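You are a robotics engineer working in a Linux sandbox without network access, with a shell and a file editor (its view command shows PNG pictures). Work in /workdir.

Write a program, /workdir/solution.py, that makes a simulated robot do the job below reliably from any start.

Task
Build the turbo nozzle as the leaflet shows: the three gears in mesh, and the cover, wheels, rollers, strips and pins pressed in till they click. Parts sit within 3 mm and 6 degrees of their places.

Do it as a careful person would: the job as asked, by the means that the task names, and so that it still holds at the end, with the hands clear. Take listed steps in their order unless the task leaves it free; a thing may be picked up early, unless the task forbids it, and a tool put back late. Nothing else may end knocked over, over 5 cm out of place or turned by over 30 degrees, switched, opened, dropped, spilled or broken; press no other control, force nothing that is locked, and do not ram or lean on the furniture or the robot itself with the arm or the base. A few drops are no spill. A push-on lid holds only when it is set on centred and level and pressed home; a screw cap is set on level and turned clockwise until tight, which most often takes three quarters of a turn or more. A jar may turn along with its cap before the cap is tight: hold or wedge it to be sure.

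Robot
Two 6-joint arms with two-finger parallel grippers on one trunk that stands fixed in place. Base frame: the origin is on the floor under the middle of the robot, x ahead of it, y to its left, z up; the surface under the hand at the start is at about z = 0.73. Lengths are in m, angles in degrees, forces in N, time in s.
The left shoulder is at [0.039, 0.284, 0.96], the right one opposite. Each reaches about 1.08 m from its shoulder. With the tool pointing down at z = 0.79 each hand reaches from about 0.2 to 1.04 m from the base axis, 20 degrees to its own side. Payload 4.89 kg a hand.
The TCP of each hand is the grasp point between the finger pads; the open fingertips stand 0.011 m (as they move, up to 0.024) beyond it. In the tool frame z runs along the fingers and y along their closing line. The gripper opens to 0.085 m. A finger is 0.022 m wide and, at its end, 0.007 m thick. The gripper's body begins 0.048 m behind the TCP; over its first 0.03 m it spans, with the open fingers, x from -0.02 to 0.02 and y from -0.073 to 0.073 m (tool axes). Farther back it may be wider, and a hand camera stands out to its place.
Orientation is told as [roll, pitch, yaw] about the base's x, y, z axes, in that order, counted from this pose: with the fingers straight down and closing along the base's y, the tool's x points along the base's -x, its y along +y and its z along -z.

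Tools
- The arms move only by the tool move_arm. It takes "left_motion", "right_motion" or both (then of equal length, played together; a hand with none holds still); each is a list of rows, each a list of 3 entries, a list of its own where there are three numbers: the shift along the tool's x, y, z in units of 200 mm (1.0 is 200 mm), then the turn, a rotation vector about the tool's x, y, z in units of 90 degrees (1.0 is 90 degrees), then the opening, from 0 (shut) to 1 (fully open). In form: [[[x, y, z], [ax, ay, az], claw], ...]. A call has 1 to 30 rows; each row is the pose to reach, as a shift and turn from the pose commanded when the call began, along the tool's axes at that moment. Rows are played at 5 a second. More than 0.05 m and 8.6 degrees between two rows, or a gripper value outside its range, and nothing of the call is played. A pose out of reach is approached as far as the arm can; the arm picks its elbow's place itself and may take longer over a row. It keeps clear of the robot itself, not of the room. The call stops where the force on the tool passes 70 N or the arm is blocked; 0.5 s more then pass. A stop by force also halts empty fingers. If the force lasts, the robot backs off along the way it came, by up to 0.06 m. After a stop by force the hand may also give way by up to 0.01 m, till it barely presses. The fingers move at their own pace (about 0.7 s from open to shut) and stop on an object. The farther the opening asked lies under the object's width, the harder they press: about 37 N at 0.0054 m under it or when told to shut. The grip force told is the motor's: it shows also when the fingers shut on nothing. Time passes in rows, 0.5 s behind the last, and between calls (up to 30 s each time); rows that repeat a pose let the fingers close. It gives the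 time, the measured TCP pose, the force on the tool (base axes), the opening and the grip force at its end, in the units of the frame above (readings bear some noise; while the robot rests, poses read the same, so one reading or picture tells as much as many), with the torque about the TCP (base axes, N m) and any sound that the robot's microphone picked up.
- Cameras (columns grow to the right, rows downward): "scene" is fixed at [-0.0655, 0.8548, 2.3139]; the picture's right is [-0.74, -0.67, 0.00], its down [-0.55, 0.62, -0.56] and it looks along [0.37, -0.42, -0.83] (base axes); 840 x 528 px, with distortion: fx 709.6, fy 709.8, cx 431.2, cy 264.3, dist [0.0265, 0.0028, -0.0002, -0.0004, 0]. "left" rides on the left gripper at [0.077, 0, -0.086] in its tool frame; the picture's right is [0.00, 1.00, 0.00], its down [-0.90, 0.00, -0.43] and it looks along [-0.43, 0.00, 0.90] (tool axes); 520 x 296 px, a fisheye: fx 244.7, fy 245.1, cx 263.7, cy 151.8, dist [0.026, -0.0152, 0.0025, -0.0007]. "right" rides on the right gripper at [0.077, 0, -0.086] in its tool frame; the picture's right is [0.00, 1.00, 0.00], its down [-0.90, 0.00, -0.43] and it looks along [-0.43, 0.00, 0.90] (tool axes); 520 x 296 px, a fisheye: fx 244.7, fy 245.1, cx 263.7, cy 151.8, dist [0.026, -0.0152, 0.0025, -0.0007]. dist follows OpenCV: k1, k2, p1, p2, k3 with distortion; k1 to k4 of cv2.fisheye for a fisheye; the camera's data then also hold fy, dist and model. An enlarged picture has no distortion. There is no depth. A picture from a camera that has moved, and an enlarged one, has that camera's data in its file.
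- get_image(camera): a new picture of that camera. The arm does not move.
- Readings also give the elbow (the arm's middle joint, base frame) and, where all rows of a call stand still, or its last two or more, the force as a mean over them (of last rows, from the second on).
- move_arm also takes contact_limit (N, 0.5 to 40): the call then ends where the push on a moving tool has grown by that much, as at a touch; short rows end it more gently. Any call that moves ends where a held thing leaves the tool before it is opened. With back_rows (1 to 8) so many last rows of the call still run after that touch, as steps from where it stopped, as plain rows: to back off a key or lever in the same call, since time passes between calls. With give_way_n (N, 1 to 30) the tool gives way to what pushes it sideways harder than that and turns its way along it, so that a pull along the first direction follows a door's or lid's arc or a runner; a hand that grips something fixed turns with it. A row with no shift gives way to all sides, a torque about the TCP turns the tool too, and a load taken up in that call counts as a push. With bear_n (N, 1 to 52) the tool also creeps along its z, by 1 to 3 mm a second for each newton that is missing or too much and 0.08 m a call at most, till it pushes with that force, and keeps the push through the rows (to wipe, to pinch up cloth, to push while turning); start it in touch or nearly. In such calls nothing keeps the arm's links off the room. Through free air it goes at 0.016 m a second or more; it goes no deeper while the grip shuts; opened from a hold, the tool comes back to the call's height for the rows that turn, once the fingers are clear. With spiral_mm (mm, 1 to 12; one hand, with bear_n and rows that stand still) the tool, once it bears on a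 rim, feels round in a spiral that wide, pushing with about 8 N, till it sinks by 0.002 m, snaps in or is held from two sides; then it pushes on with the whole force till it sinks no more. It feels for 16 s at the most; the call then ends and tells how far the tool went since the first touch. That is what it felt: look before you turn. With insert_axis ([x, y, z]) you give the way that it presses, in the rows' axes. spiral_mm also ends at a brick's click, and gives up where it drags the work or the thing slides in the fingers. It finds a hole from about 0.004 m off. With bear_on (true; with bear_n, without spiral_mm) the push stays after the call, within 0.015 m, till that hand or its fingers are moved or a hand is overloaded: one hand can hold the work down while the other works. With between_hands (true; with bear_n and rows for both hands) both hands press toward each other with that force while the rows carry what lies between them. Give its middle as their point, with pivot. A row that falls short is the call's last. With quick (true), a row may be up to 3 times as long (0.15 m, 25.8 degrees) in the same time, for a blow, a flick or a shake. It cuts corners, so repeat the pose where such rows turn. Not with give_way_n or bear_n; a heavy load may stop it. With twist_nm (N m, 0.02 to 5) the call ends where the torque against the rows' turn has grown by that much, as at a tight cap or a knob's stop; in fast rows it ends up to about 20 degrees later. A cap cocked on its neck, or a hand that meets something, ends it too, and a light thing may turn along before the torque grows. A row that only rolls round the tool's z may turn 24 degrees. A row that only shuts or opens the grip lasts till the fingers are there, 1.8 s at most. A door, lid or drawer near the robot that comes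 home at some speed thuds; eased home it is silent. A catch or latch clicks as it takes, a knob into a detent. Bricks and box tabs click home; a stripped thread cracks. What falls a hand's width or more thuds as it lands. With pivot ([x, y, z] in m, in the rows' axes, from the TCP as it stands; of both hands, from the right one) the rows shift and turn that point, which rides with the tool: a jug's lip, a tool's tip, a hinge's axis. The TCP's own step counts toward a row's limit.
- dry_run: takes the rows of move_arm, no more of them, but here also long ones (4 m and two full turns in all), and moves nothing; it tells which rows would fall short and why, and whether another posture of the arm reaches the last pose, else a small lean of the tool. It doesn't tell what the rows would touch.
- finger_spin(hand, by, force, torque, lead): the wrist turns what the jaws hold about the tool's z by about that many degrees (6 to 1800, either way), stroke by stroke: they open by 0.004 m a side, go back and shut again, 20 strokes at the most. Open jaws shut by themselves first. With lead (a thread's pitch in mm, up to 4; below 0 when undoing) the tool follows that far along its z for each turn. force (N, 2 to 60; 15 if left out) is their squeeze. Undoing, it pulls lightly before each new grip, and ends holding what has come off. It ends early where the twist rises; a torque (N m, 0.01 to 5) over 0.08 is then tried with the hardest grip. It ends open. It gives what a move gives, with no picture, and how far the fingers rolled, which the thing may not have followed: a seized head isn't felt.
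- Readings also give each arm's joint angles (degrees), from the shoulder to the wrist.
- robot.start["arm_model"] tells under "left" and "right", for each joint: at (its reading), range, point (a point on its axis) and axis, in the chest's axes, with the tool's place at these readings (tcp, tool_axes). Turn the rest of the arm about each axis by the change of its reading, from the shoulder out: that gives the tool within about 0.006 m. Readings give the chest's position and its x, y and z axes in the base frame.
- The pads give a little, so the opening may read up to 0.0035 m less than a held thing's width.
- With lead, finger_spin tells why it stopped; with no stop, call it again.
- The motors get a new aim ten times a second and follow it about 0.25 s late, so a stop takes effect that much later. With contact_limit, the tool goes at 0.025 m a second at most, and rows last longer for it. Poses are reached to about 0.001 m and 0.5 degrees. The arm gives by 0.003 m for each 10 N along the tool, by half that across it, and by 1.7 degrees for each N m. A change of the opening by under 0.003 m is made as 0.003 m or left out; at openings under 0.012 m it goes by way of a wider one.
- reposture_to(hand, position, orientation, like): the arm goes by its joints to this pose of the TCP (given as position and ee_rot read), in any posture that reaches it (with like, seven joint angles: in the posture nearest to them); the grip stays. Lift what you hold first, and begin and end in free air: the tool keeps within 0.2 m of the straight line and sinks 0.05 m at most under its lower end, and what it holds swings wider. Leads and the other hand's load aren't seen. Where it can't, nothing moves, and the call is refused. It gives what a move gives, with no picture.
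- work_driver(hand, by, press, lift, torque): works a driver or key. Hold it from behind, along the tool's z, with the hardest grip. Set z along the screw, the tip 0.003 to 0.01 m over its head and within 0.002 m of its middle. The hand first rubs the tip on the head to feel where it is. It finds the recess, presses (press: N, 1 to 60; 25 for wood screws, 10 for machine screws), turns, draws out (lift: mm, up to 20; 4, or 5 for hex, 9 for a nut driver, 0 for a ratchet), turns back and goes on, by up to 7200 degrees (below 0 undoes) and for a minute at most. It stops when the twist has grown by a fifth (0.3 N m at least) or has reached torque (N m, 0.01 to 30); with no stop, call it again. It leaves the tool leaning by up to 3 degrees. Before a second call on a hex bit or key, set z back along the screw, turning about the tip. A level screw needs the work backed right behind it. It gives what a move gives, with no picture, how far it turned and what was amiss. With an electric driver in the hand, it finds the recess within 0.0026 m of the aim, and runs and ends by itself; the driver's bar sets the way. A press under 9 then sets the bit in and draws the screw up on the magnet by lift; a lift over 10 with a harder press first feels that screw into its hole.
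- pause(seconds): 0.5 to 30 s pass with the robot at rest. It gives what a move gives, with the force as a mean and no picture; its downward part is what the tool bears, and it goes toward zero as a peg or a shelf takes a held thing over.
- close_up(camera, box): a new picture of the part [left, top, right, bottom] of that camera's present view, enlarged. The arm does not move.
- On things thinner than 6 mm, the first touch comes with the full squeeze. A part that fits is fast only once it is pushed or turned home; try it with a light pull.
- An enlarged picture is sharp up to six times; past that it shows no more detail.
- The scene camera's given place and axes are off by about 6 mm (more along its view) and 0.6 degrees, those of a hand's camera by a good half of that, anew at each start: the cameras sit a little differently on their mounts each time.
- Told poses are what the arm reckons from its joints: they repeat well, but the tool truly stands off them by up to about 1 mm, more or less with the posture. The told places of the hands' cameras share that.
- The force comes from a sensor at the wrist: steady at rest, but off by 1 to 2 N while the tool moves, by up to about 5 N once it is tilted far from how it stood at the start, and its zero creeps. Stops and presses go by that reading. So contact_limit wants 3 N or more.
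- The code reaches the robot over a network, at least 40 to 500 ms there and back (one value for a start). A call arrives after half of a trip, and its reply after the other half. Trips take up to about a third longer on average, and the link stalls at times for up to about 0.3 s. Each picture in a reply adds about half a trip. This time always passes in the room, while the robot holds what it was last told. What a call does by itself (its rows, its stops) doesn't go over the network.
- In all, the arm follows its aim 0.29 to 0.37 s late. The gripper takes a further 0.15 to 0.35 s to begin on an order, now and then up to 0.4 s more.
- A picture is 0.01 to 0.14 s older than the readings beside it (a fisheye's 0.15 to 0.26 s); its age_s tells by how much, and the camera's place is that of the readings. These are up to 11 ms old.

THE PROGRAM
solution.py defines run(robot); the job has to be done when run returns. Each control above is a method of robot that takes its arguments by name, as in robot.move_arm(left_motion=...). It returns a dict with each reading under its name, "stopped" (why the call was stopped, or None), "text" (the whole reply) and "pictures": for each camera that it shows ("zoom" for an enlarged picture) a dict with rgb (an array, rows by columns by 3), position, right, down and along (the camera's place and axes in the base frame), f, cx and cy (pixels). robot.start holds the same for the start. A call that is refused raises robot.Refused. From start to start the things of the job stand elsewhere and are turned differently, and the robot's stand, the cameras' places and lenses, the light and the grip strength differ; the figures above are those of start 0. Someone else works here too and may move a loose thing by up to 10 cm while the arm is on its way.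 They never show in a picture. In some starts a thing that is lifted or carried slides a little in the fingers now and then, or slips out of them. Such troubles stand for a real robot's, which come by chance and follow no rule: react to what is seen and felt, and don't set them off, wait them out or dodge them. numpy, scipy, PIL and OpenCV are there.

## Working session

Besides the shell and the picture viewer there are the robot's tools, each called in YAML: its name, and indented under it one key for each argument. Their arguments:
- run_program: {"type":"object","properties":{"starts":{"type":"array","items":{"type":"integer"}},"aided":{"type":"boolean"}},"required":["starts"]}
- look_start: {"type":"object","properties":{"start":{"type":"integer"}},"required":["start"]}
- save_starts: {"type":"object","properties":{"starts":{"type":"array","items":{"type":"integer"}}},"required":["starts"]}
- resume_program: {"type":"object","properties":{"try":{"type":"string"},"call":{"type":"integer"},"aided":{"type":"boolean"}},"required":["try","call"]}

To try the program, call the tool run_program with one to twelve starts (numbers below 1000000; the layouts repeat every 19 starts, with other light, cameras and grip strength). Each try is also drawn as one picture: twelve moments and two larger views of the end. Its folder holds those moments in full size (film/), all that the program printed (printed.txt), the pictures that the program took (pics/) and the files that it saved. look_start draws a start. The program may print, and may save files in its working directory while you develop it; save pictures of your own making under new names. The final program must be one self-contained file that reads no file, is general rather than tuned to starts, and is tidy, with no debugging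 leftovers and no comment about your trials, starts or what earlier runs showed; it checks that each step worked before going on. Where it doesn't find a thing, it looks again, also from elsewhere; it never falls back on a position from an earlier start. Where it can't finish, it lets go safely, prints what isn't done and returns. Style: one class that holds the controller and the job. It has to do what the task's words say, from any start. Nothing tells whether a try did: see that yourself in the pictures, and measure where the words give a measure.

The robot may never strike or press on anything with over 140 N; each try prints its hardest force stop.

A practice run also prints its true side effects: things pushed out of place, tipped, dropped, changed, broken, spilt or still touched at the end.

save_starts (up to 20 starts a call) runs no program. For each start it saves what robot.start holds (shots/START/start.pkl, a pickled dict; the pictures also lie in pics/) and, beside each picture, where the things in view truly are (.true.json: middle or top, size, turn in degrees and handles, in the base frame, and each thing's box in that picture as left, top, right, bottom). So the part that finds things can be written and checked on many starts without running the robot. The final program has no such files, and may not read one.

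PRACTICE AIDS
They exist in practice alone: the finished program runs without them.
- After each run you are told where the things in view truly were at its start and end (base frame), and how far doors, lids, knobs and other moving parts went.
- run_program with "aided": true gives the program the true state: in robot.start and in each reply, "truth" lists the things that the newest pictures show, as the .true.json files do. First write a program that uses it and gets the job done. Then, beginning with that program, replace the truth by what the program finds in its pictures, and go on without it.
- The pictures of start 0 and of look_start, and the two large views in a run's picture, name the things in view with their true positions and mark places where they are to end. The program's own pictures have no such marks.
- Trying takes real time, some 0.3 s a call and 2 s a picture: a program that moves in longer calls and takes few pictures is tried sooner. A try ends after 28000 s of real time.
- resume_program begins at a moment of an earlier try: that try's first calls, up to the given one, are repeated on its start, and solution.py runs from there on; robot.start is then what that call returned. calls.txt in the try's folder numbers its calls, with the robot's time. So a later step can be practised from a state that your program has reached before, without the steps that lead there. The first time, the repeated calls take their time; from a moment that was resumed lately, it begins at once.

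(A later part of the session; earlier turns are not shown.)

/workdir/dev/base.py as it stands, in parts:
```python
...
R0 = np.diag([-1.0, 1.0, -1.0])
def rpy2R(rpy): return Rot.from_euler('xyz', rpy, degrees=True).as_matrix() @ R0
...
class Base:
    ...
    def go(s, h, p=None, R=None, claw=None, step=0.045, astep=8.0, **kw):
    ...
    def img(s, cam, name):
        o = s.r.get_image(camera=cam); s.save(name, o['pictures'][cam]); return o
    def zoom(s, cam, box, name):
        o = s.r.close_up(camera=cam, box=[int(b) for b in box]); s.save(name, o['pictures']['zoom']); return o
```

View /workdir/runs/003_start0/film.png

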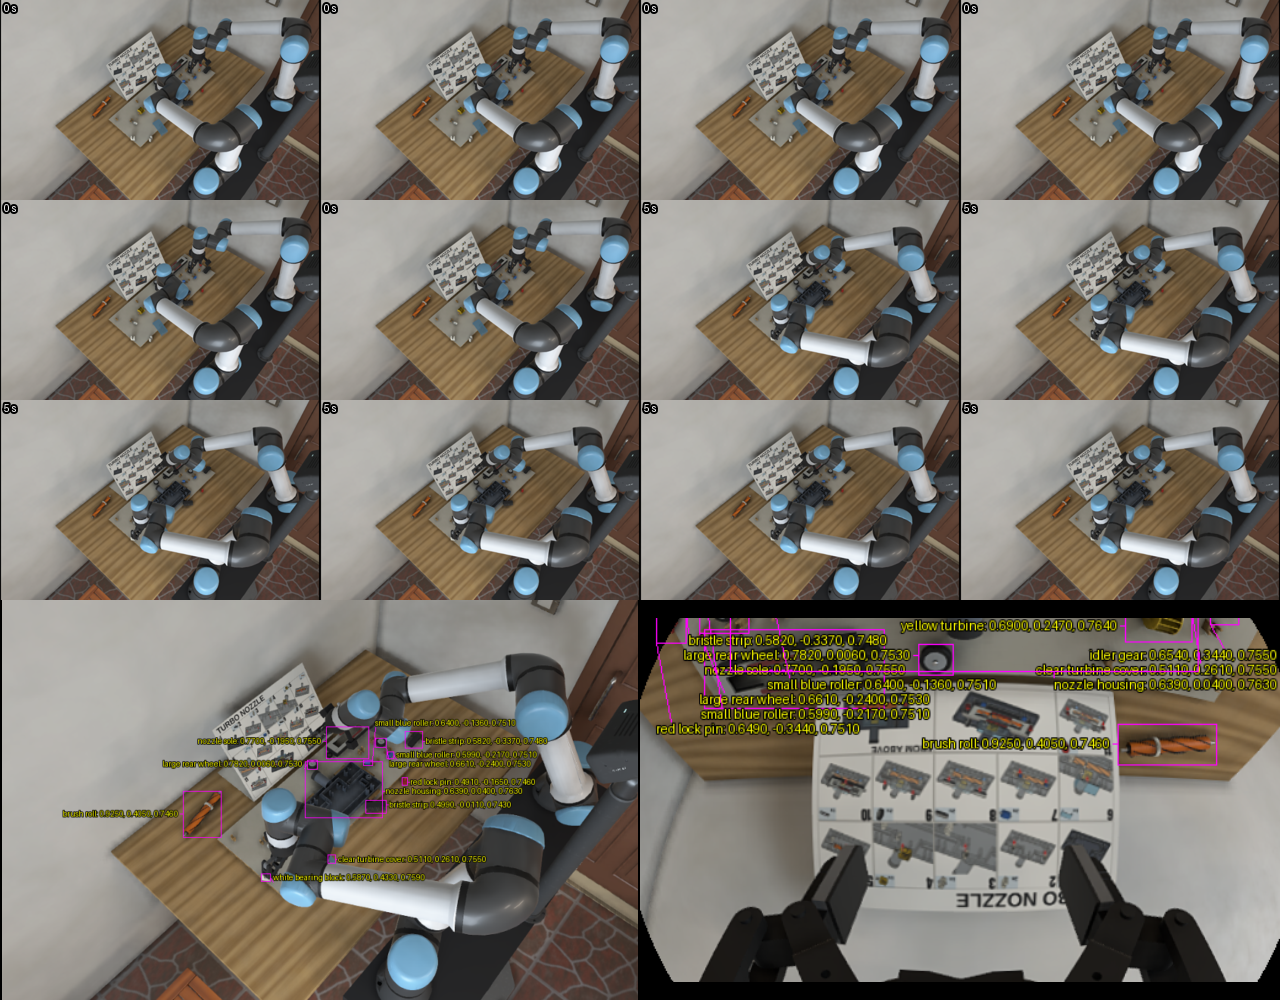

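```bash
cd /workdir; cat dev/base.py > solution.py; cat >> solution.py <<'EOF'
def run(robot):
    b = Base(robot)
    o = b.go('left', [0.45, 0.45, 1.05])
    o = b.go('right', [0.70, 0.04, 1.05], rpy2R([0, -42, 0]))
    o = b.img('right', 'leaf_full')
    k=0
    for y in (10, 65, 120, 170):
        for x in (135, 220, 300):
            o = b.zoom('right', [x, y, x+105, y+65], 'leaf_z%d'%k); k+=1
            print(o['text'], o['pictures']['zoom']['rgb'].shape)
EOF
```

```text
(no output)
```

run_program:
  starts: [0]

```text
start 0: the program ran to its end; ended at 7 s after 15 calls; force stops 0; side effects: none; picture: runs/004_start0/film.png
truly, at the start (base frame, m): white bearing block middle [0.587, 0.433, 0.759], turned -54.0 degrees; white bearing block middle [0.504, 0.358, 0.747], turned -161.0 degrees; brush roll middle [0.925, 0.405, 0.746], turned -78.0 degrees; idler gear middle [0.654, 0.344, 0.755], turned 116.0 degrees; yellow turbine middle [0.69, 0.247, 0.764], turned -90.0 degrees; nozzle sole middle [0.77, -0.195, 0.755], turned -90.0 degrees; large rear wheel middle [0.782, 0.006, 0.753], turned -157.0 degrees; small blue roller middle [0.64, -0.136, 0.751], turned 40.0 degrees; bristle strip middle [0.499, -0.011, 0.743], turned -125.0 degrees; red lock pin middle [0.491, -0.165, 0.746], turned 169.0 degrees; large rear wheel middle [0.661, -0.24, 0.753], turned -157.0 degrees; small blue roller middle [0.599, -0.217, 0.751], turned 95.0 degrees; bristle strip middle [0.582, -0.337, 0.748], turned 94.0 degrees; red lock pin middle [0.649, -0.344, 0.751], turned 58.0 degrees; clear turbine cover middle [0.511, 0.261, 0.755], turned 167.0 degrees; nozzle housing middle [0.639, 0.04, 0.763], turned -90.0 degrees
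truly, at the end (base frame, m): white bearing block middle [0.587, 0.433, 0.759], turned -54.0 degrees; white bearing block middle [0.504, 0.358, 0.747], turned -161.0 degrees; brush roll middle [0.925, 0.405, 0.746], turned -78.0 degrees; idler gear middle [0.654, 0.344, 0.755], turned 116.0 degrees; yellow turbine middle [0.69, 0.247, 0.764], turned -90.0 degrees; nozzle sole middle [0.77, -0.195, 0.755], turned -90.0 degrees; large rear wheel middle [0.782, 0.006, 0.753], turned -157.0 degrees; small blue roller middle [0.64, -0.136, 0.751], turned 40.0 degrees; bristle strip middle [0.499, -0.011, 0.743], turned -125.0 degrees; red lock pin middle [0.491, -0.165, 0.746], turned 169.0 degrees; large rear wheel middle [0.661, -0.24, 0.753], turned -157.0 degrees; small blue roller middle [0.599, -0.217, 0.751], turned 95.0 degrees; bristle strip middle [0.582, -0.337, 0.748], turned 94.0 degrees; red lock pin middle [0.649, -0.344, 0.751], turned 58.0 degrees; clear turbine cover middle [0.511, 0.261, 0.755], turned 167.0 degrees; nozzle housing middle [0.639, 0.04, 0.763], turned -90.0 degrees
3.81 times; it has an f, cx and cy of its own (520, 520, 3)
4.34 times; it has an f, cx and cy of its own (520, 520, 3)
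3.63 times; it has an f, cx and cy of its own (520, 520, 3)
4.19 times; it has an f, cx and cy of its own (520, 520, 3)
4.68 times; it has an f, cx and cy of its own (520, 520, 3)
4.03 times; it has an f, cx and cy of its own (520, 520, 3)
4.40 times; it has an f, cx and cy of its own (520, 520, 3)
4.85 times; it has an f, cx and cy of its own (520, 520, 3)
4.24 times; it has an f, cx and cy of its own (520, 520, 3)
4.22 times; it has an f, cx and cy of its own (520, 520, 3)
4.70 times; it has an f, cx and cy of its own (520, 520, 3)
4.05 times; it has an f, cx and cy of its own (520, 520, 3)
```

```bash
cd /workdir; python3 -c "
import cv2, numpy as np
d='runs/004_start0/'
ims=[cv2.imread(d+'leaf_z%d.png'%k)[::-1,::-1] for k in range(12)]
for r in range(4):
    cv2.imwrite('pics/leafrow%d.png'%r, np.hstack([ims[3*r+2],ims[3*r+1],ims[3*r]]))
"
```

```text
(no output)
```

View /workdir/pics/leafrow2.png

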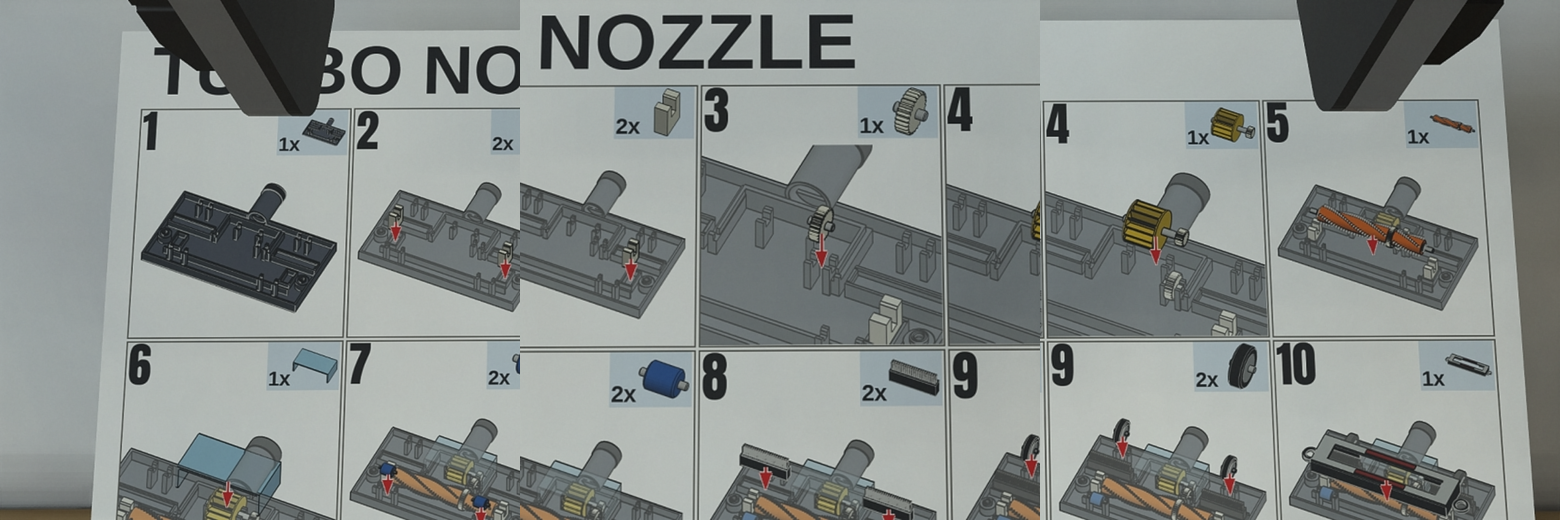

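View /workdir/pics/leafrow1.png

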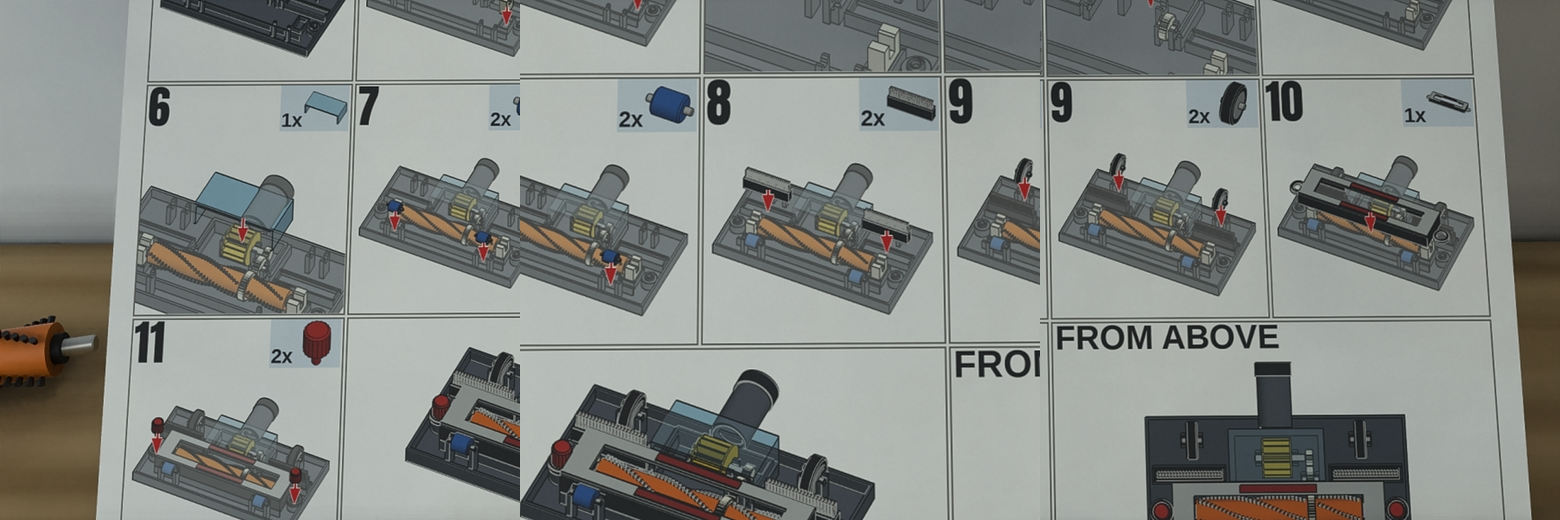

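View /workdir/pics/leafrow0.png

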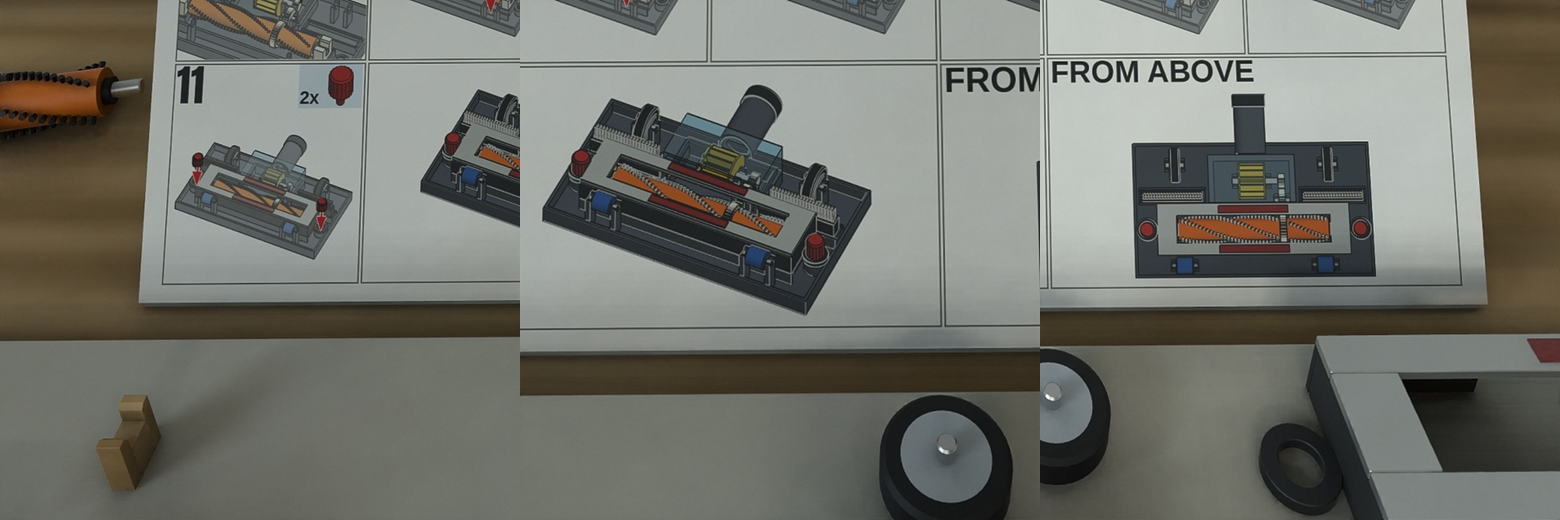

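```bash
cd /workdir; cat >> dev/base.py <<'EOF'
    CAM_P = np.array([0.077, 0, -0.086])
    CAM_A = np.radians(25.5)
    def look(s, h, target, dist, az=0, el=90, **kw):
        """camera looks at target from dist, heading az, dipping el."""
        R = Rot.from_euler('z', az, degrees=True).as_matrix() @ rpy2R([0, 25.5-(90-el), 0])
        along = R @ np.array([-np.sin(s.CAM_A), 0, np.cos(s.CAM_A)])
        p = np.array(target) - along*dist - R @ s.CAM_P
        return s.go(h, p, R, **kw)
    def zoomc(s, cam, name, half=45, c=(263.7,151.8)):
        return s.zoom(cam, [c[0]-half, c[1]-half, c[0]+half, c[1]+half], name)
EOF
cat dev/base.py > solution.py; cat >> solution.py <<'EOF'
def run(robot):
    b = Base(robot)
    o = b.go('left', [0.45, 0.55, 1.05])
    H = np.array([0.615,0.04,0.76])
    b.look('right', H, 0.34)
    b.zoomc('right','top',110)
    k=0
    for dx in (-0.04,0.04):
        for dy in (-0.09,0,0.09):
            b.look('right', H+[dx,dy,0], 0.25)
            b.zoomc('right','top%d'%k,52); k+=1
    for az in (0,90,-90):
        b.look('right', H, 0.34, az, 50)
        b.zoomc('right','obl%d'%az,110)
        print(b.last['text'])
    b.look('right', [0.89,-0.08,0.785], 0.2, 0, 35)
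    b.zoomc('right','leafA',80)
    b.look('right', [0.89,0.07,0.785], 0.2, 0, 35)
    b.zoomc('right','leafB',80)
EOF
```

```text
(no output)
```

run_program:
  starts: [0]

```text
start 0: the program ran to its end; ended at 32 s after 25 calls; force stops 0; side effects: none; picture: runs/005_start0/film.png
truly, at the start (base frame, m): white bearing block middle [0.587, 0.433, 0.759], turned -54.0 degrees; white bearing block middle [0.504, 0.358, 0.747], turned -161.0 degrees; brush roll middle [0.925, 0.405, 0.746], turned -78.0 degrees; idler gear middle [0.654, 0.344, 0.755], turned 116.0 degrees; yellow turbine middle [0.69, 0.247, 0.764], turned -90.0 degrees; nozzle sole middle [0.77, -0.195, 0.755], turned -90.0 degrees; large rear wheel middle [0.782, 0.006, 0.753], turned -157.0 degrees; small blue roller middle [0.64, -0.136, 0.751], turned 40.0 degrees; bristle strip middle [0.499, -0.011, 0.743], turned -125.0 degrees; red lock pin middle [0.491, -0.165, 0.746], turned 169.0 degrees; large rear wheel middle [0.661, -0.24, 0.753], turned -157.0 degrees; small blue roller middle [0.599, -0.217, 0.751], turned 95.0 degrees; bristle strip middle [0.582, -0.337, 0.748], turned 94.0 degrees; red lock pin middle [0.649, -0.344, 0.751], turned 58.0 degrees; clear turbine cover middle [0.511, 0.261, 0.755], turned 167.0 degrees; nozzle housing middle [0.639, 0.04, 0.763], turned -90.0 degrees
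truly, at the end (base frame, m): white bearing block middle [0.587, 0.433, 0.759], turned -54.0 degrees; white bearing block middle [0.504, 0.358, 0.747], turned -161.0 degrees; brush roll middle [0.925, 0.405, 0.746], turned -78.0 degrees; idler gear middle [0.654, 0.344, 0.755], turned 116.0 degrees; yellow turbine middle [0.69, 0.247, 0.764], turned -90.0 degrees; nozzle sole middle [0.77, -0.195, 0.755], turned -90.0 degrees; large rear wheel middle [0.782, 0.006, 0.753], turned -157.0 degrees; small blue roller middle [0.64, -0.136, 0.751], turned 40.0 degrees; bristle strip middle [0.499, -0.011, 0.743], turned -125.0 degrees; red lock pin middle [0.491, -0.165, 0.746], turned 169.0 degrees; large rear wheel middle [0.661, -0.24, 0.753], turned -157.0 degrees; small blue roller middle [0.599, -0.217, 0.751], turned 95.0 degrees; bristle strip middle [0.582, -0.337, 0.748], turned 94.0 degrees; red lock pin middle [0.649, -0.344, 0.751], turned 58.0 degrees; clear turbine cover middle [0.511, 0.261, 0.755], turned 167.0 degrees; nozzle leaflet middle [0.93, 0.04, 0.863], turned -90.0 degrees
time: 16.4
left_position: [0.4499, 0.5495, 1.0497]
left_ee_rot: [0.0, 0.0, 0.0]
left_contact_force: [0.0, 0.1, 0.3]
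left_wrist_torque: [-0.05, 0.0, -0.01]
left_gripper_width: 0.0851
left_grasp_force: 0.1
left_joint angles: [-37.4, -12.9, 0.0, 115.1, 102.2, 90.0, -37.4]
left_elbow: [-0.0111, 0.357, 1.3741]
right_position: [0.491, 0.0083, 0.955]
right_ee_rot: [0.3, -14.6, 0.1]
right_contact_force: [0.0, -0.1, 0.2]
right_wrist_torque: [0.02, 0.02, -0.01]
right_gripper_width: 0.0851
right_grasp_force: 0.1
right_joint angles: [35.4, 15.7, 0.0, 105.2, 133.0, 98.2, 34.4]
right_elbow: [0.149, -0.3479, 1.3692]
right joints allow a turn about the tool's z of: [140.0, -210.0]
chest position: [0.0001, -0.0001, 0.9602]
chest axes: [[1.0, -0.0002, -0.0001], [0.0002, 1.0, 0.0], [0.0001, 0.0, 1.0]]
time: 19.8
left_position: [0.4499, 0.5496, 1.0497]
left_ee_rot: [0.0, 0.0, 0.0]
left_contact_force: [-0.1, 0.0, 0.3]
left_wrist_torque: [-0.03, -0.01, -0.01]
left_gripper_width: 0.0851
left_grasp_force: 0.0
left_joint angles: [-37.4, -12.9, 0.0, 115.1, 102.2, 90.0, -37.4]
left_elbow: [-0.0111, 0.357, 1.3741]
right_position: [0.6132, -0.1135, 0.9554]
right_ee_rot: [0.0, -14.7, 89.9]
right_contact_force: [-0.3, 0.3, 0.0]
right_wrist_torque: [-0.05, -0.05, -0.01]
right_gripper_width: 0.0851
right_grasp_force: 0.0
right_joint angles: [11.1, 19.3, 0.0, 97.6, 119.7, 75.6, -78.5]
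right_elbow: [0.1959, -0.3861, 1.3609]
right joints allow a turn about the tool's z of: [250.0, -90.0]
chest position: [0.0001, 0.0, 0.9602]
chest axes: [[1.0, 0.0, 0.0], [0.0, 1.0, 0.0], [0.0, 0.0, 1.0]]
time: 25.4
left_position: [0.4499, 0.5497, 1.0497]
left_ee_rot: [0.0, 0.0, 0.0]
left_contact_force: [0.1, 0.1, 0.4]
left_wrist_torque: [-0.05, 0.01, 0.0]
left_gripper_width: 0.0851
left_grasp_force: 0.1
left_joint angles: [-37.4, -12.9, 0.0, 115.1, 102.3, 90.0, -37.4]
left_elbow: [-0.0111, 0.357, 1.3741]
right_position: [0.6138, 0.1308, 0.9555]
right_ee_rot: [0.4, -14.6, -90.1]
right_contact_force: [-1.4, -0.3, 0.4]
right_wrist_torque: [0.04, -0.19, 0.07]
right_gripper_width: 0.0851
right_grasp_force: 0.1
right_joint angles: [38.6, 49.5, 0.0, 44.9, 85.6, 101.6, 129.6]
right_elbow: [0.3079, -0.2129, 1.2361]
right joints allow a turn about the tool's z of: [40.0, -300.0]
chest position: [0.0001, 0.0, 0.9602]
chest axes: [[1.0, 0.0001, 0.0], [-0.0001, 1.0, 0.0], [0.0, 0.0, 1.0]]
```

```bash
cd /workdir; cat > dev/mont.py <<'EOF'
import sys, cv2, numpy as np
def mont(files, out, cols=3, gamma=1.0, scale=1.0, flip=False, label=True):
    ims=[]
    for f in files:
        im=cv2.imread(f) if isinstance(f,str) else f
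        if flip: im=im[::-1,::-1]
        im=(255*(im/255.0)**gamma).astype(np.uint8)
        if scale!=1: im=cv2.resize(im,None,fx=scale,fy=scale,interpolation=cv2.INTER_CUBIC if scale>1 else cv2.INTER_AREA)
        im=np.ascontiguousarray(im)
        if label and isinstance(f,str): cv2.putText(im,f.split('/')[-1][:-4],(3,14),0,0.45,(0,255,255),1)
        ims.append(im)
    h=max(i.shape[0] for i in ims); w=max(i.shape[1] for i in ims)
    rows=(len(ims)+cols-1)//cols
    M=np.zeros((rows*h,cols*w,3),np.uint8)
    for k,i in enumerate(ims): M[k//cols*h:k//cols*h+i.shape[0],k%cols*w:k%cols*w+i.shape[1]]=i
    cv2.imwrite(out,M)
if __name__=='__main__':
    import argparse
    a=argparse.ArgumentParser(); a.add_argument('out'); a.add_argument('files',nargs='+'); a.add_argument('-c',type=int,default=3); a.add_argument('-g',type=float,default=1); a.add_argument('-s',type=float,default=1); a.add_argument('-f',action='store_true')
    a=a.parse_args(); mont(a.files,a.out,a.c,a.g,a.s,a.f)
EOF
d=runs/005_start0; python3 dev/mont.py pics/a.png $d/top{0,1,2,3,4,5}.png -g 0.6;  python3 dev/mont.py pics/b.png $d/top.png $d/obl{0,90,-90}.png -g 0.6 -c 2 -s 1.5; python3 dev/mont.py pics/c.png $d/leaf{B,A}.png -g 0.8 -c 2 -s 1.5 -f
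```

```text
(no output)
```

View /workdir/pics/a.png

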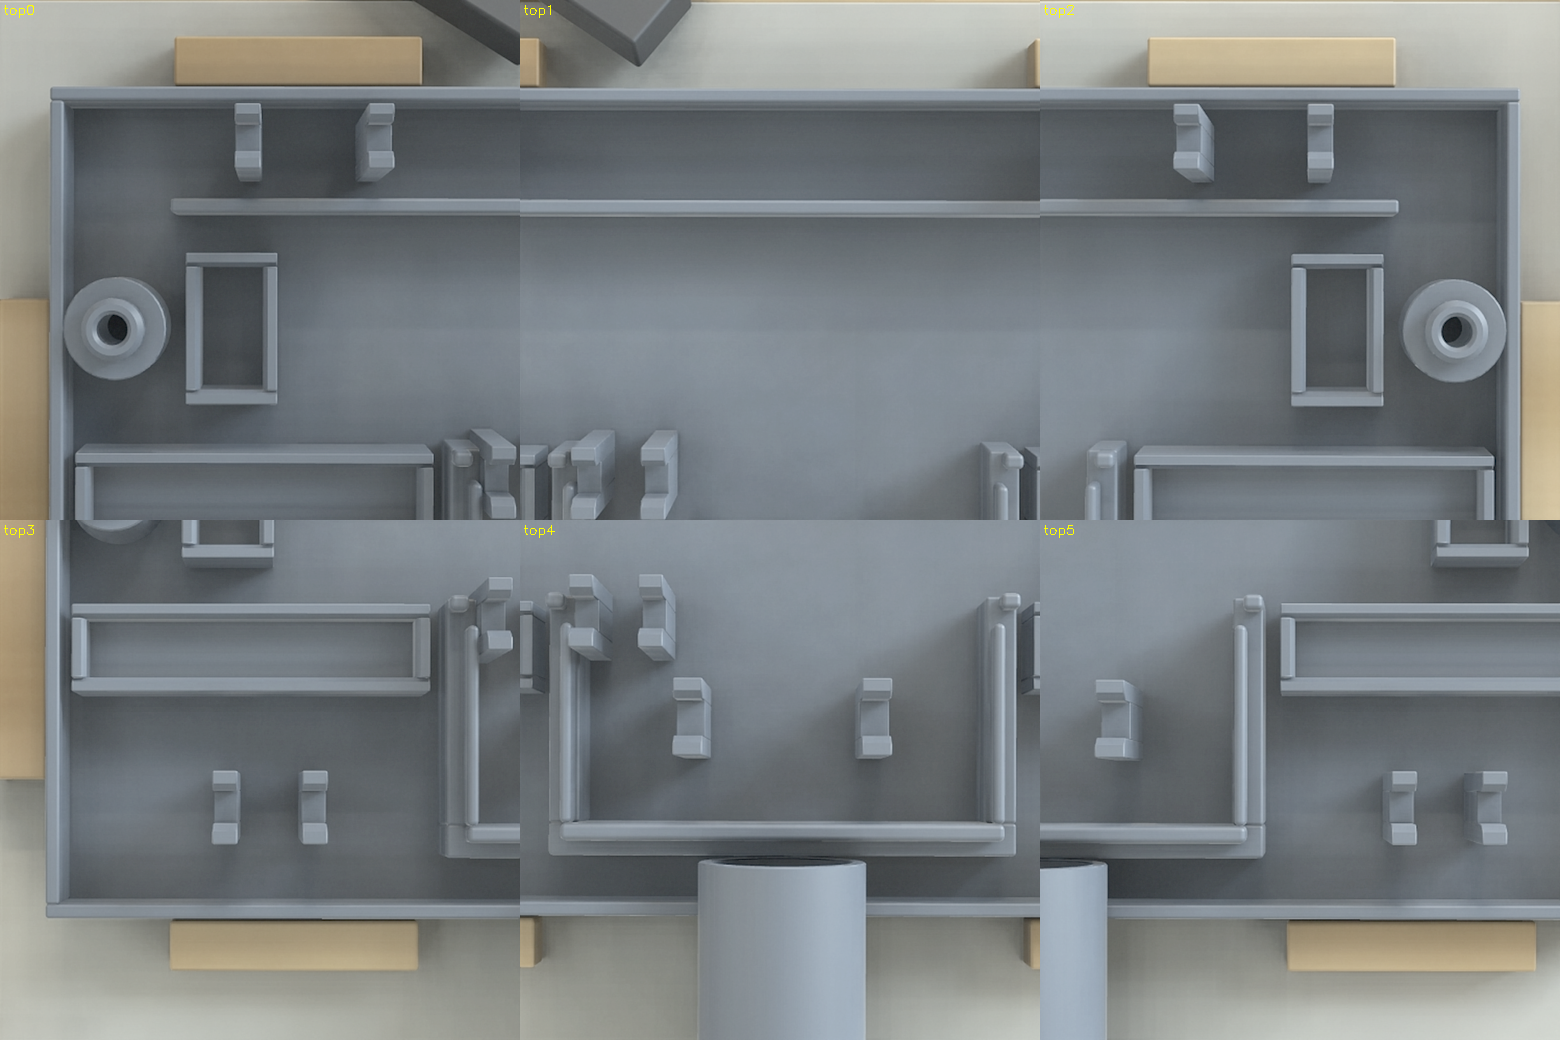

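View /workdir/pics/b.png

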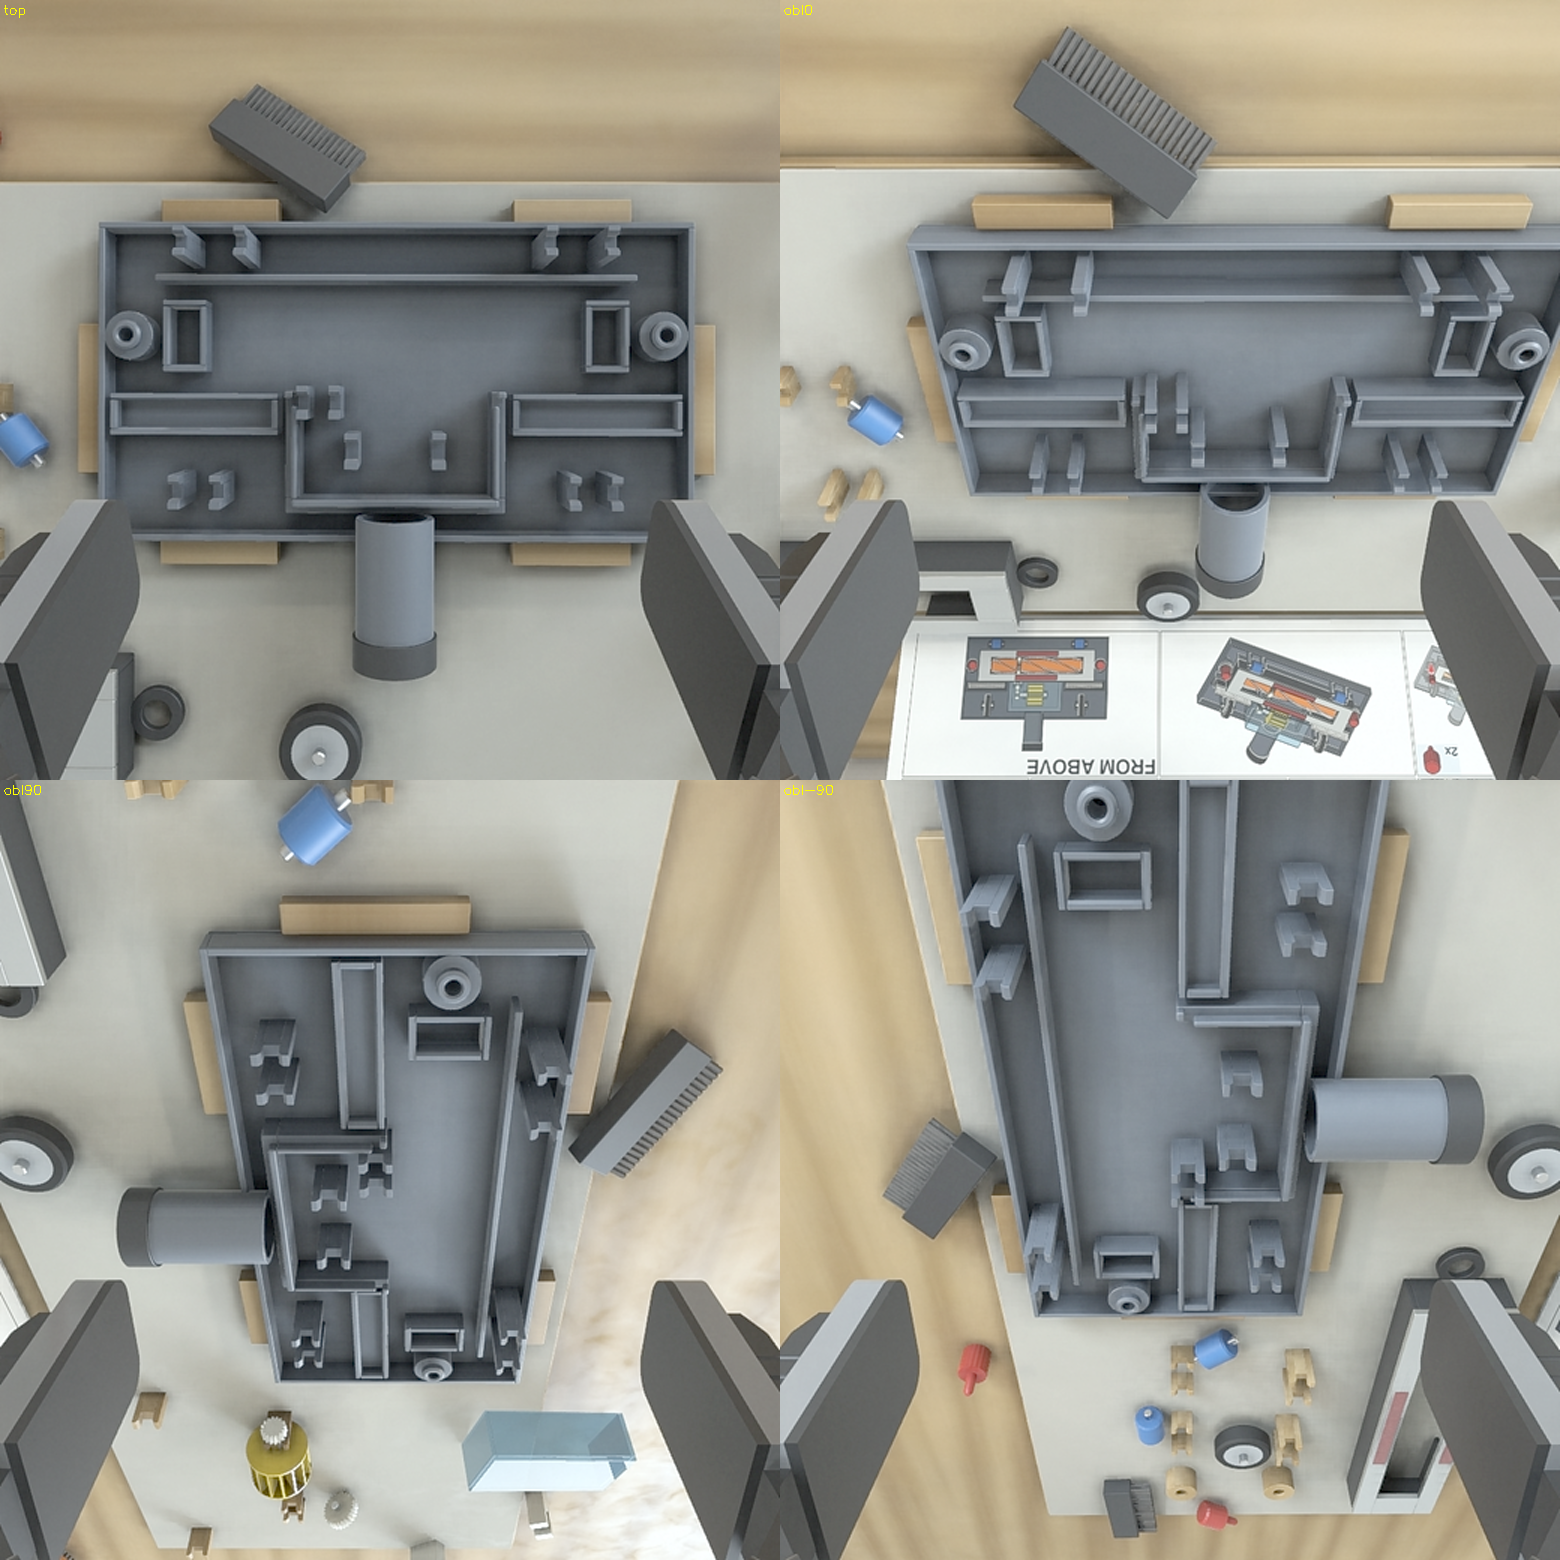

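View /workdir/pics/c.png

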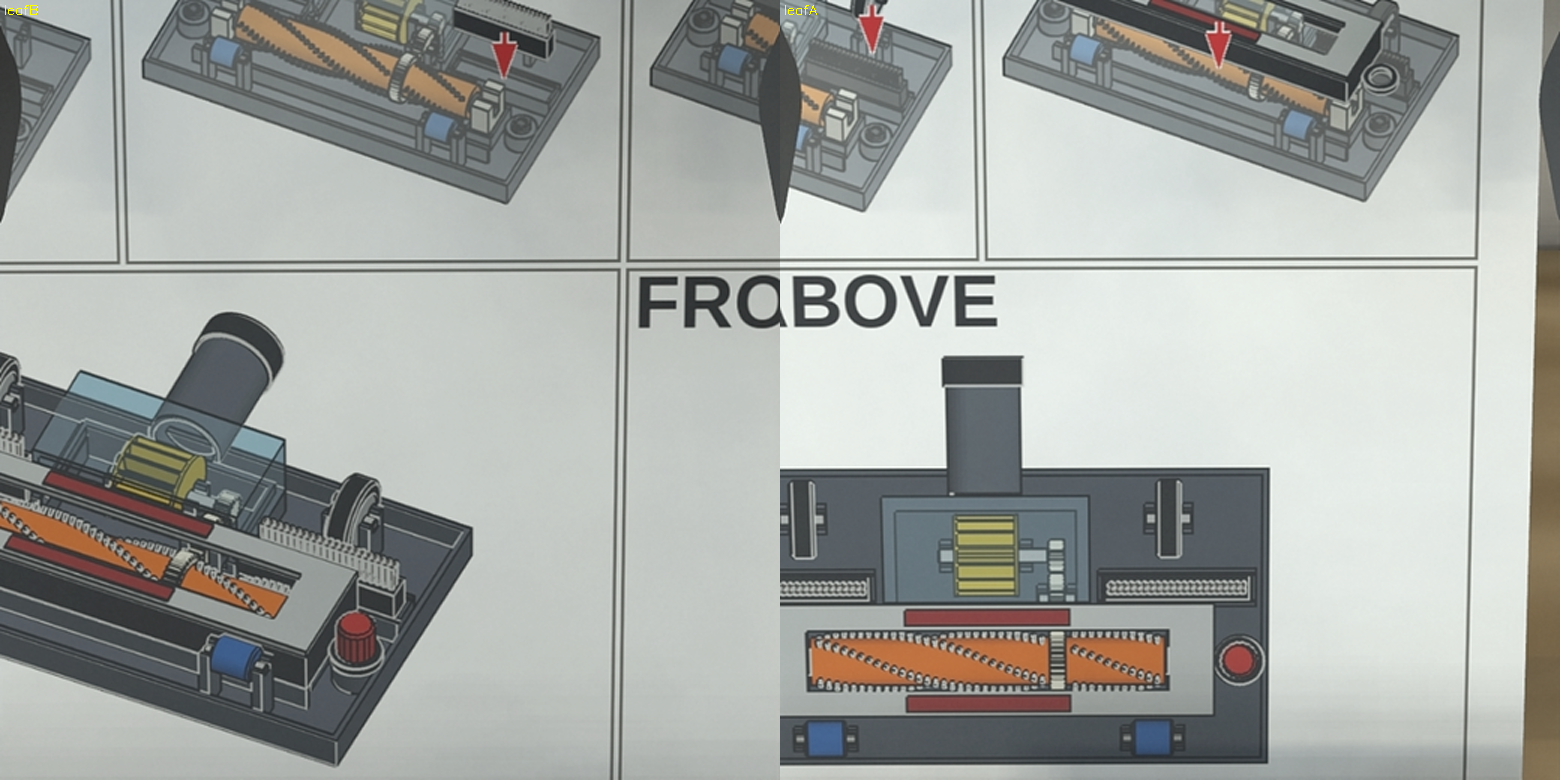

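```bash
cd /workdir; cat dev/base.py > solution.py; cat >> solution.py <<'EOF'
def run(robot):
    b = Base(robot)
    T = robot.start['truth']
    print(T)
    o = b.go('left', [0.45, 0.55, 1.05])
    def shots(h, name, c, half, d=0.2, views=((0,90),(0,45),(80,45),(-80,45))):
        for az,el in views:
            b.look(h, c, d, az, el)
            b.zoomc(h, '%s_%d_%d'%(name,az,el), half)
    V=((0,90),(0,45),(80,45),(-70,45))
    shots('right','wheel',[0.661,-0.24,0.753],42,views=V)
    shots('right','roller',[0.599,-0.217,0.751],42,views=V)
    shots('right','strip',[0.582,-0.337,0.748],55,views=V)
    shots('right','pin',[0.649,-0.344,0.751],42,views=V)
    shots('right','sole',[0.77,-0.195,0.755],115,d=0.32,views=V)
    shots('right','soleend',[0.77,-0.30,0.755],60,d=0.2,views=V)
    b.go('right',[0.45,-0.45,1.05],R0)
    V=((0,90),(0,45),(70,45),(-80,45))
    shots('left','block',[0.587,0.433,0.759],42,views=V)
    shots('left','idler',[0.654,0.344,0.755],42,views=V)
    shots('left','turb',[0.69,0.247,0.764],50,views=V)
    shots('left','cover',[0.511,0.261,0.755],70,views=V)
    shots('left','brush',[0.925,0.405,0.746],100,d=0.28,views=((0,80),(0,45)))
EOF
```

```text
(no output)
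```

run_program:
  starts: [0]
  aided: true

```text
start 0: the program ran to its end; ended at 142 s after 86 calls; force stops 0; side effects: none; picture: runs/006_start0/film.png
truly, at the start (base frame, m): white bearing block middle [0.587, 0.433, 0.759], turned -54.0 degrees; white bearing block middle [0.504, 0.358, 0.747], turned -161.0 degrees; brush roll middle [0.925, 0.405, 0.746], turned -78.0 degrees; idler gear middle [0.654, 0.344, 0.755], turned 116.0 degrees; yellow turbine middle [0.69, 0.247, 0.764], turned -90.0 degrees; nozzle sole middle [0.77, -0.195, 0.755], turned -90.0 degrees; large rear wheel middle [0.782, 0.006, 0.753], turned -157.0 degrees; small blue roller middle [0.64, -0.136, 0.751], turned 40.0 degrees; bristle strip middle [0.499, -0.011, 0.743], turned -125.0 degrees; red lock pin middle [0.491, -0.165, 0.746], turned 169.0 degrees; large rear wheel middle [0.661, -0.24, 0.753], turned -157.0 degrees; small blue roller middle [0.599, -0.217, 0.751], turned 95.0 degrees; bristle strip middle [0.582, -0.337, 0.748], turned 94.0 degrees; red lock pin middle [0.649, -0.344, 0.751], turned 58.0 degrees; clear turbine cover middle [0.511, 0.261, 0.755], turned 167.0 degrees; nozzle housing middle [0.639, 0.04, 0.763], turned -90.0 degrees
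truly, at the end (base frame, m): white bearing block middle [0.587, 0.433, 0.759], turned -54.0 degrees; white bearing block middle [0.504, 0.358, 0.747], turned -161.0 degrees; brush roll middle [0.925, 0.405, 0.746], turned -78.0 degrees; idler gear middle [0.654, 0.344, 0.755], turned 116.0 degrees; yellow turbine middle [0.69, 0.247, 0.764], turned -90.0 degrees; nozzle sole middle [0.77, -0.195, 0.755], turned -90.0 degrees; large rear wheel middle [0.782, 0.006, 0.753], turned -157.0 degrees; small blue roller middle [0.64, -0.136, 0.751], turned 40.0 degrees; bristle strip middle [0.499, -0.011, 0.743], turned -125.0 degrees; red lock pin middle [0.491, -0.165, 0.746], turned 169.0 degrees; large rear wheel middle [0.661, -0.24, 0.753], turned -157.0 degrees; small blue roller middle [0.599, -0.217, 0.751], turned 95.0 degrees; bristle strip middle [0.582, -0.337, 0.748], turned 94.0 degrees; red lock pin middle [0.649, -0.344, 0.751], turned 58.0 degrees; clear turbine cover middle [0.511, 0.261, 0.755], turned 167.0 degrees; nozzle leaflet middle [0.93, 0.04, 0.863], turned -90.0 degrees
[{'name': 'white bearing block', 'centre': [0.587, 0.433, 0.759], 'size': [0.013, 0.026, 0.034], 'yaw': -54.0, 'tilt': 0, 'foot_top_z': [0.742, 0.776]}, {'name': 'white bearing block', 'centre': [0.504, 0.358, 0.747], 'size': [0.013, 0.026, 0.034], 'yaw': -161.0, 'tilt': 0, 'foot_top_z': [0.73, 0.764]}, {'name': 'brush roll', 'centre': [0.925, 0.405, 0.746], 'size': [0.206, 0.034, 0.034], 'yaw': -78.0, 'tilt': 9, 'foot_top_z': [0.725, 0.767]}, {'name': 'idler gear', 'centre': [0.654, 0.344, 0.755], 'size': [0.019, 0.026, 0.026], 'yaw': 116.0, 'tilt': 9, 'foot_top_z': [0.74, 0.77]}, {'name': 'yellow turbine', 'centre': [0.69, 0.247, 0.764], 'size': [0.061, 0.04, 0.04], 'yaw': -90.0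, 'tilt': 0, 'foot_top_z': [0.744, 0.784]}, {'name': 'nozzle sole', 'centre': [0.77, -0.195, 0.755], 'size': [0.269, 0.056, 0.026], 'yaw': -90.0, 'tilt': 0, 'foot_top_z': [0.742, 0.768]}, {'name': 'large rear wheel', 'centre': [0.782, 0.006, 0.753], 'size': [0.023, 0.038, 0.038], 'yaw': -157.0, 'tilt': 90, 'foot_top_z': [0.742, 0.765]}, {'name': 'small blue roller', 'centre': [0.64, -0.136, 0.751], 'size': [0.031, 0.018, 0.018], 'yaw': 40.0, 'tilt': 1, 'foot_top_z': [0.742, 0.76]}, {'name': 'bristle strip', 'centre': [0.499, -0.011, 0.743], 'size': [0.07, 0.012, 0.034], 'yaw': -125.0, 'tilt': 104, 'foot_top_z': [0.727, 0.759]}, {'name': 'red lock pin', 'centre': [0.491, -0.165, 0.746], 'size': [0.018, 0.018, 0.032], 'yaw': 169.0, 'tilt': 180, 'foot_top_z': [0.73, 0.762]}, {'name': 'large rear wheel', 'centre': [0.661, -0.24, 0.753], 'size': [0.023, 0.038, 0.038], 'yaw': -157.0, 'tilt': 90, 'foot_top_z': [0.742, 0.765]}, {'name': 'small blue roller', 'centre': [0.599, -0.217, 0.751], 'size': [0.031, 0.018, 0.018], 'yaw': 95.0, 'tilt': 11, 'foot_top_z': [0.74, 0.761]}, {'name': 'bristle strip', 'centre': [0.582, -0.337, 0.748], 'size': [0.07, 0.012, 0.034], 'yaw': 94.0, 'tilt': 90, 'foot_top_z': [0.742, 0.754]}, {'name': 'red lock pin', 'centre': [0.649, -0.344, 0.751], 'size': [0.018, 0.018, 0.032], 'yaw': 58.0, 'tilt': 90, 'foot_top_z': [0.741, 0.761]}, {'name': 'clear turbine cover', 'centre': [0.511, 0.261, 0.755], 'size': [0.1, 0.052, 0.033], 'yaw': 167.0, 'tilt': 9, 'foot_top_z': [0.73, 0.78]}, {'name': 'nozzle housing', 'centre': [0.639, 0.04, 0.763], 'size': [0.272, 0.2, 0.043], 'yaw': -90.0, 'tilt': 0, 'foot_top_z': [0.742, 0.785]}]
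```

```bash
cd /workdir; d=runs/006_start0; python3 dev/mont.py pics/a.png $d/wheel*.png $d/roller*.png $d/pin*.png -g 0.7 -c 4 -s 0.9;  python3 dev/mont.py pics/b.png $d/strip*.png $d/sole_*.png $d/soleend*.png -g 0.7 -c 4 -s 0.9; python3 dev/mont.py pics/c.png $d/block*.png $d/idler*.png $d/turb*.png -g 0.8 -c 4 -s 0.9;  python3 dev/mont.py pics/d.png $d/cover*.png $d/brush*.png -g 0.8 -c 3
```

```text
(no output)
```

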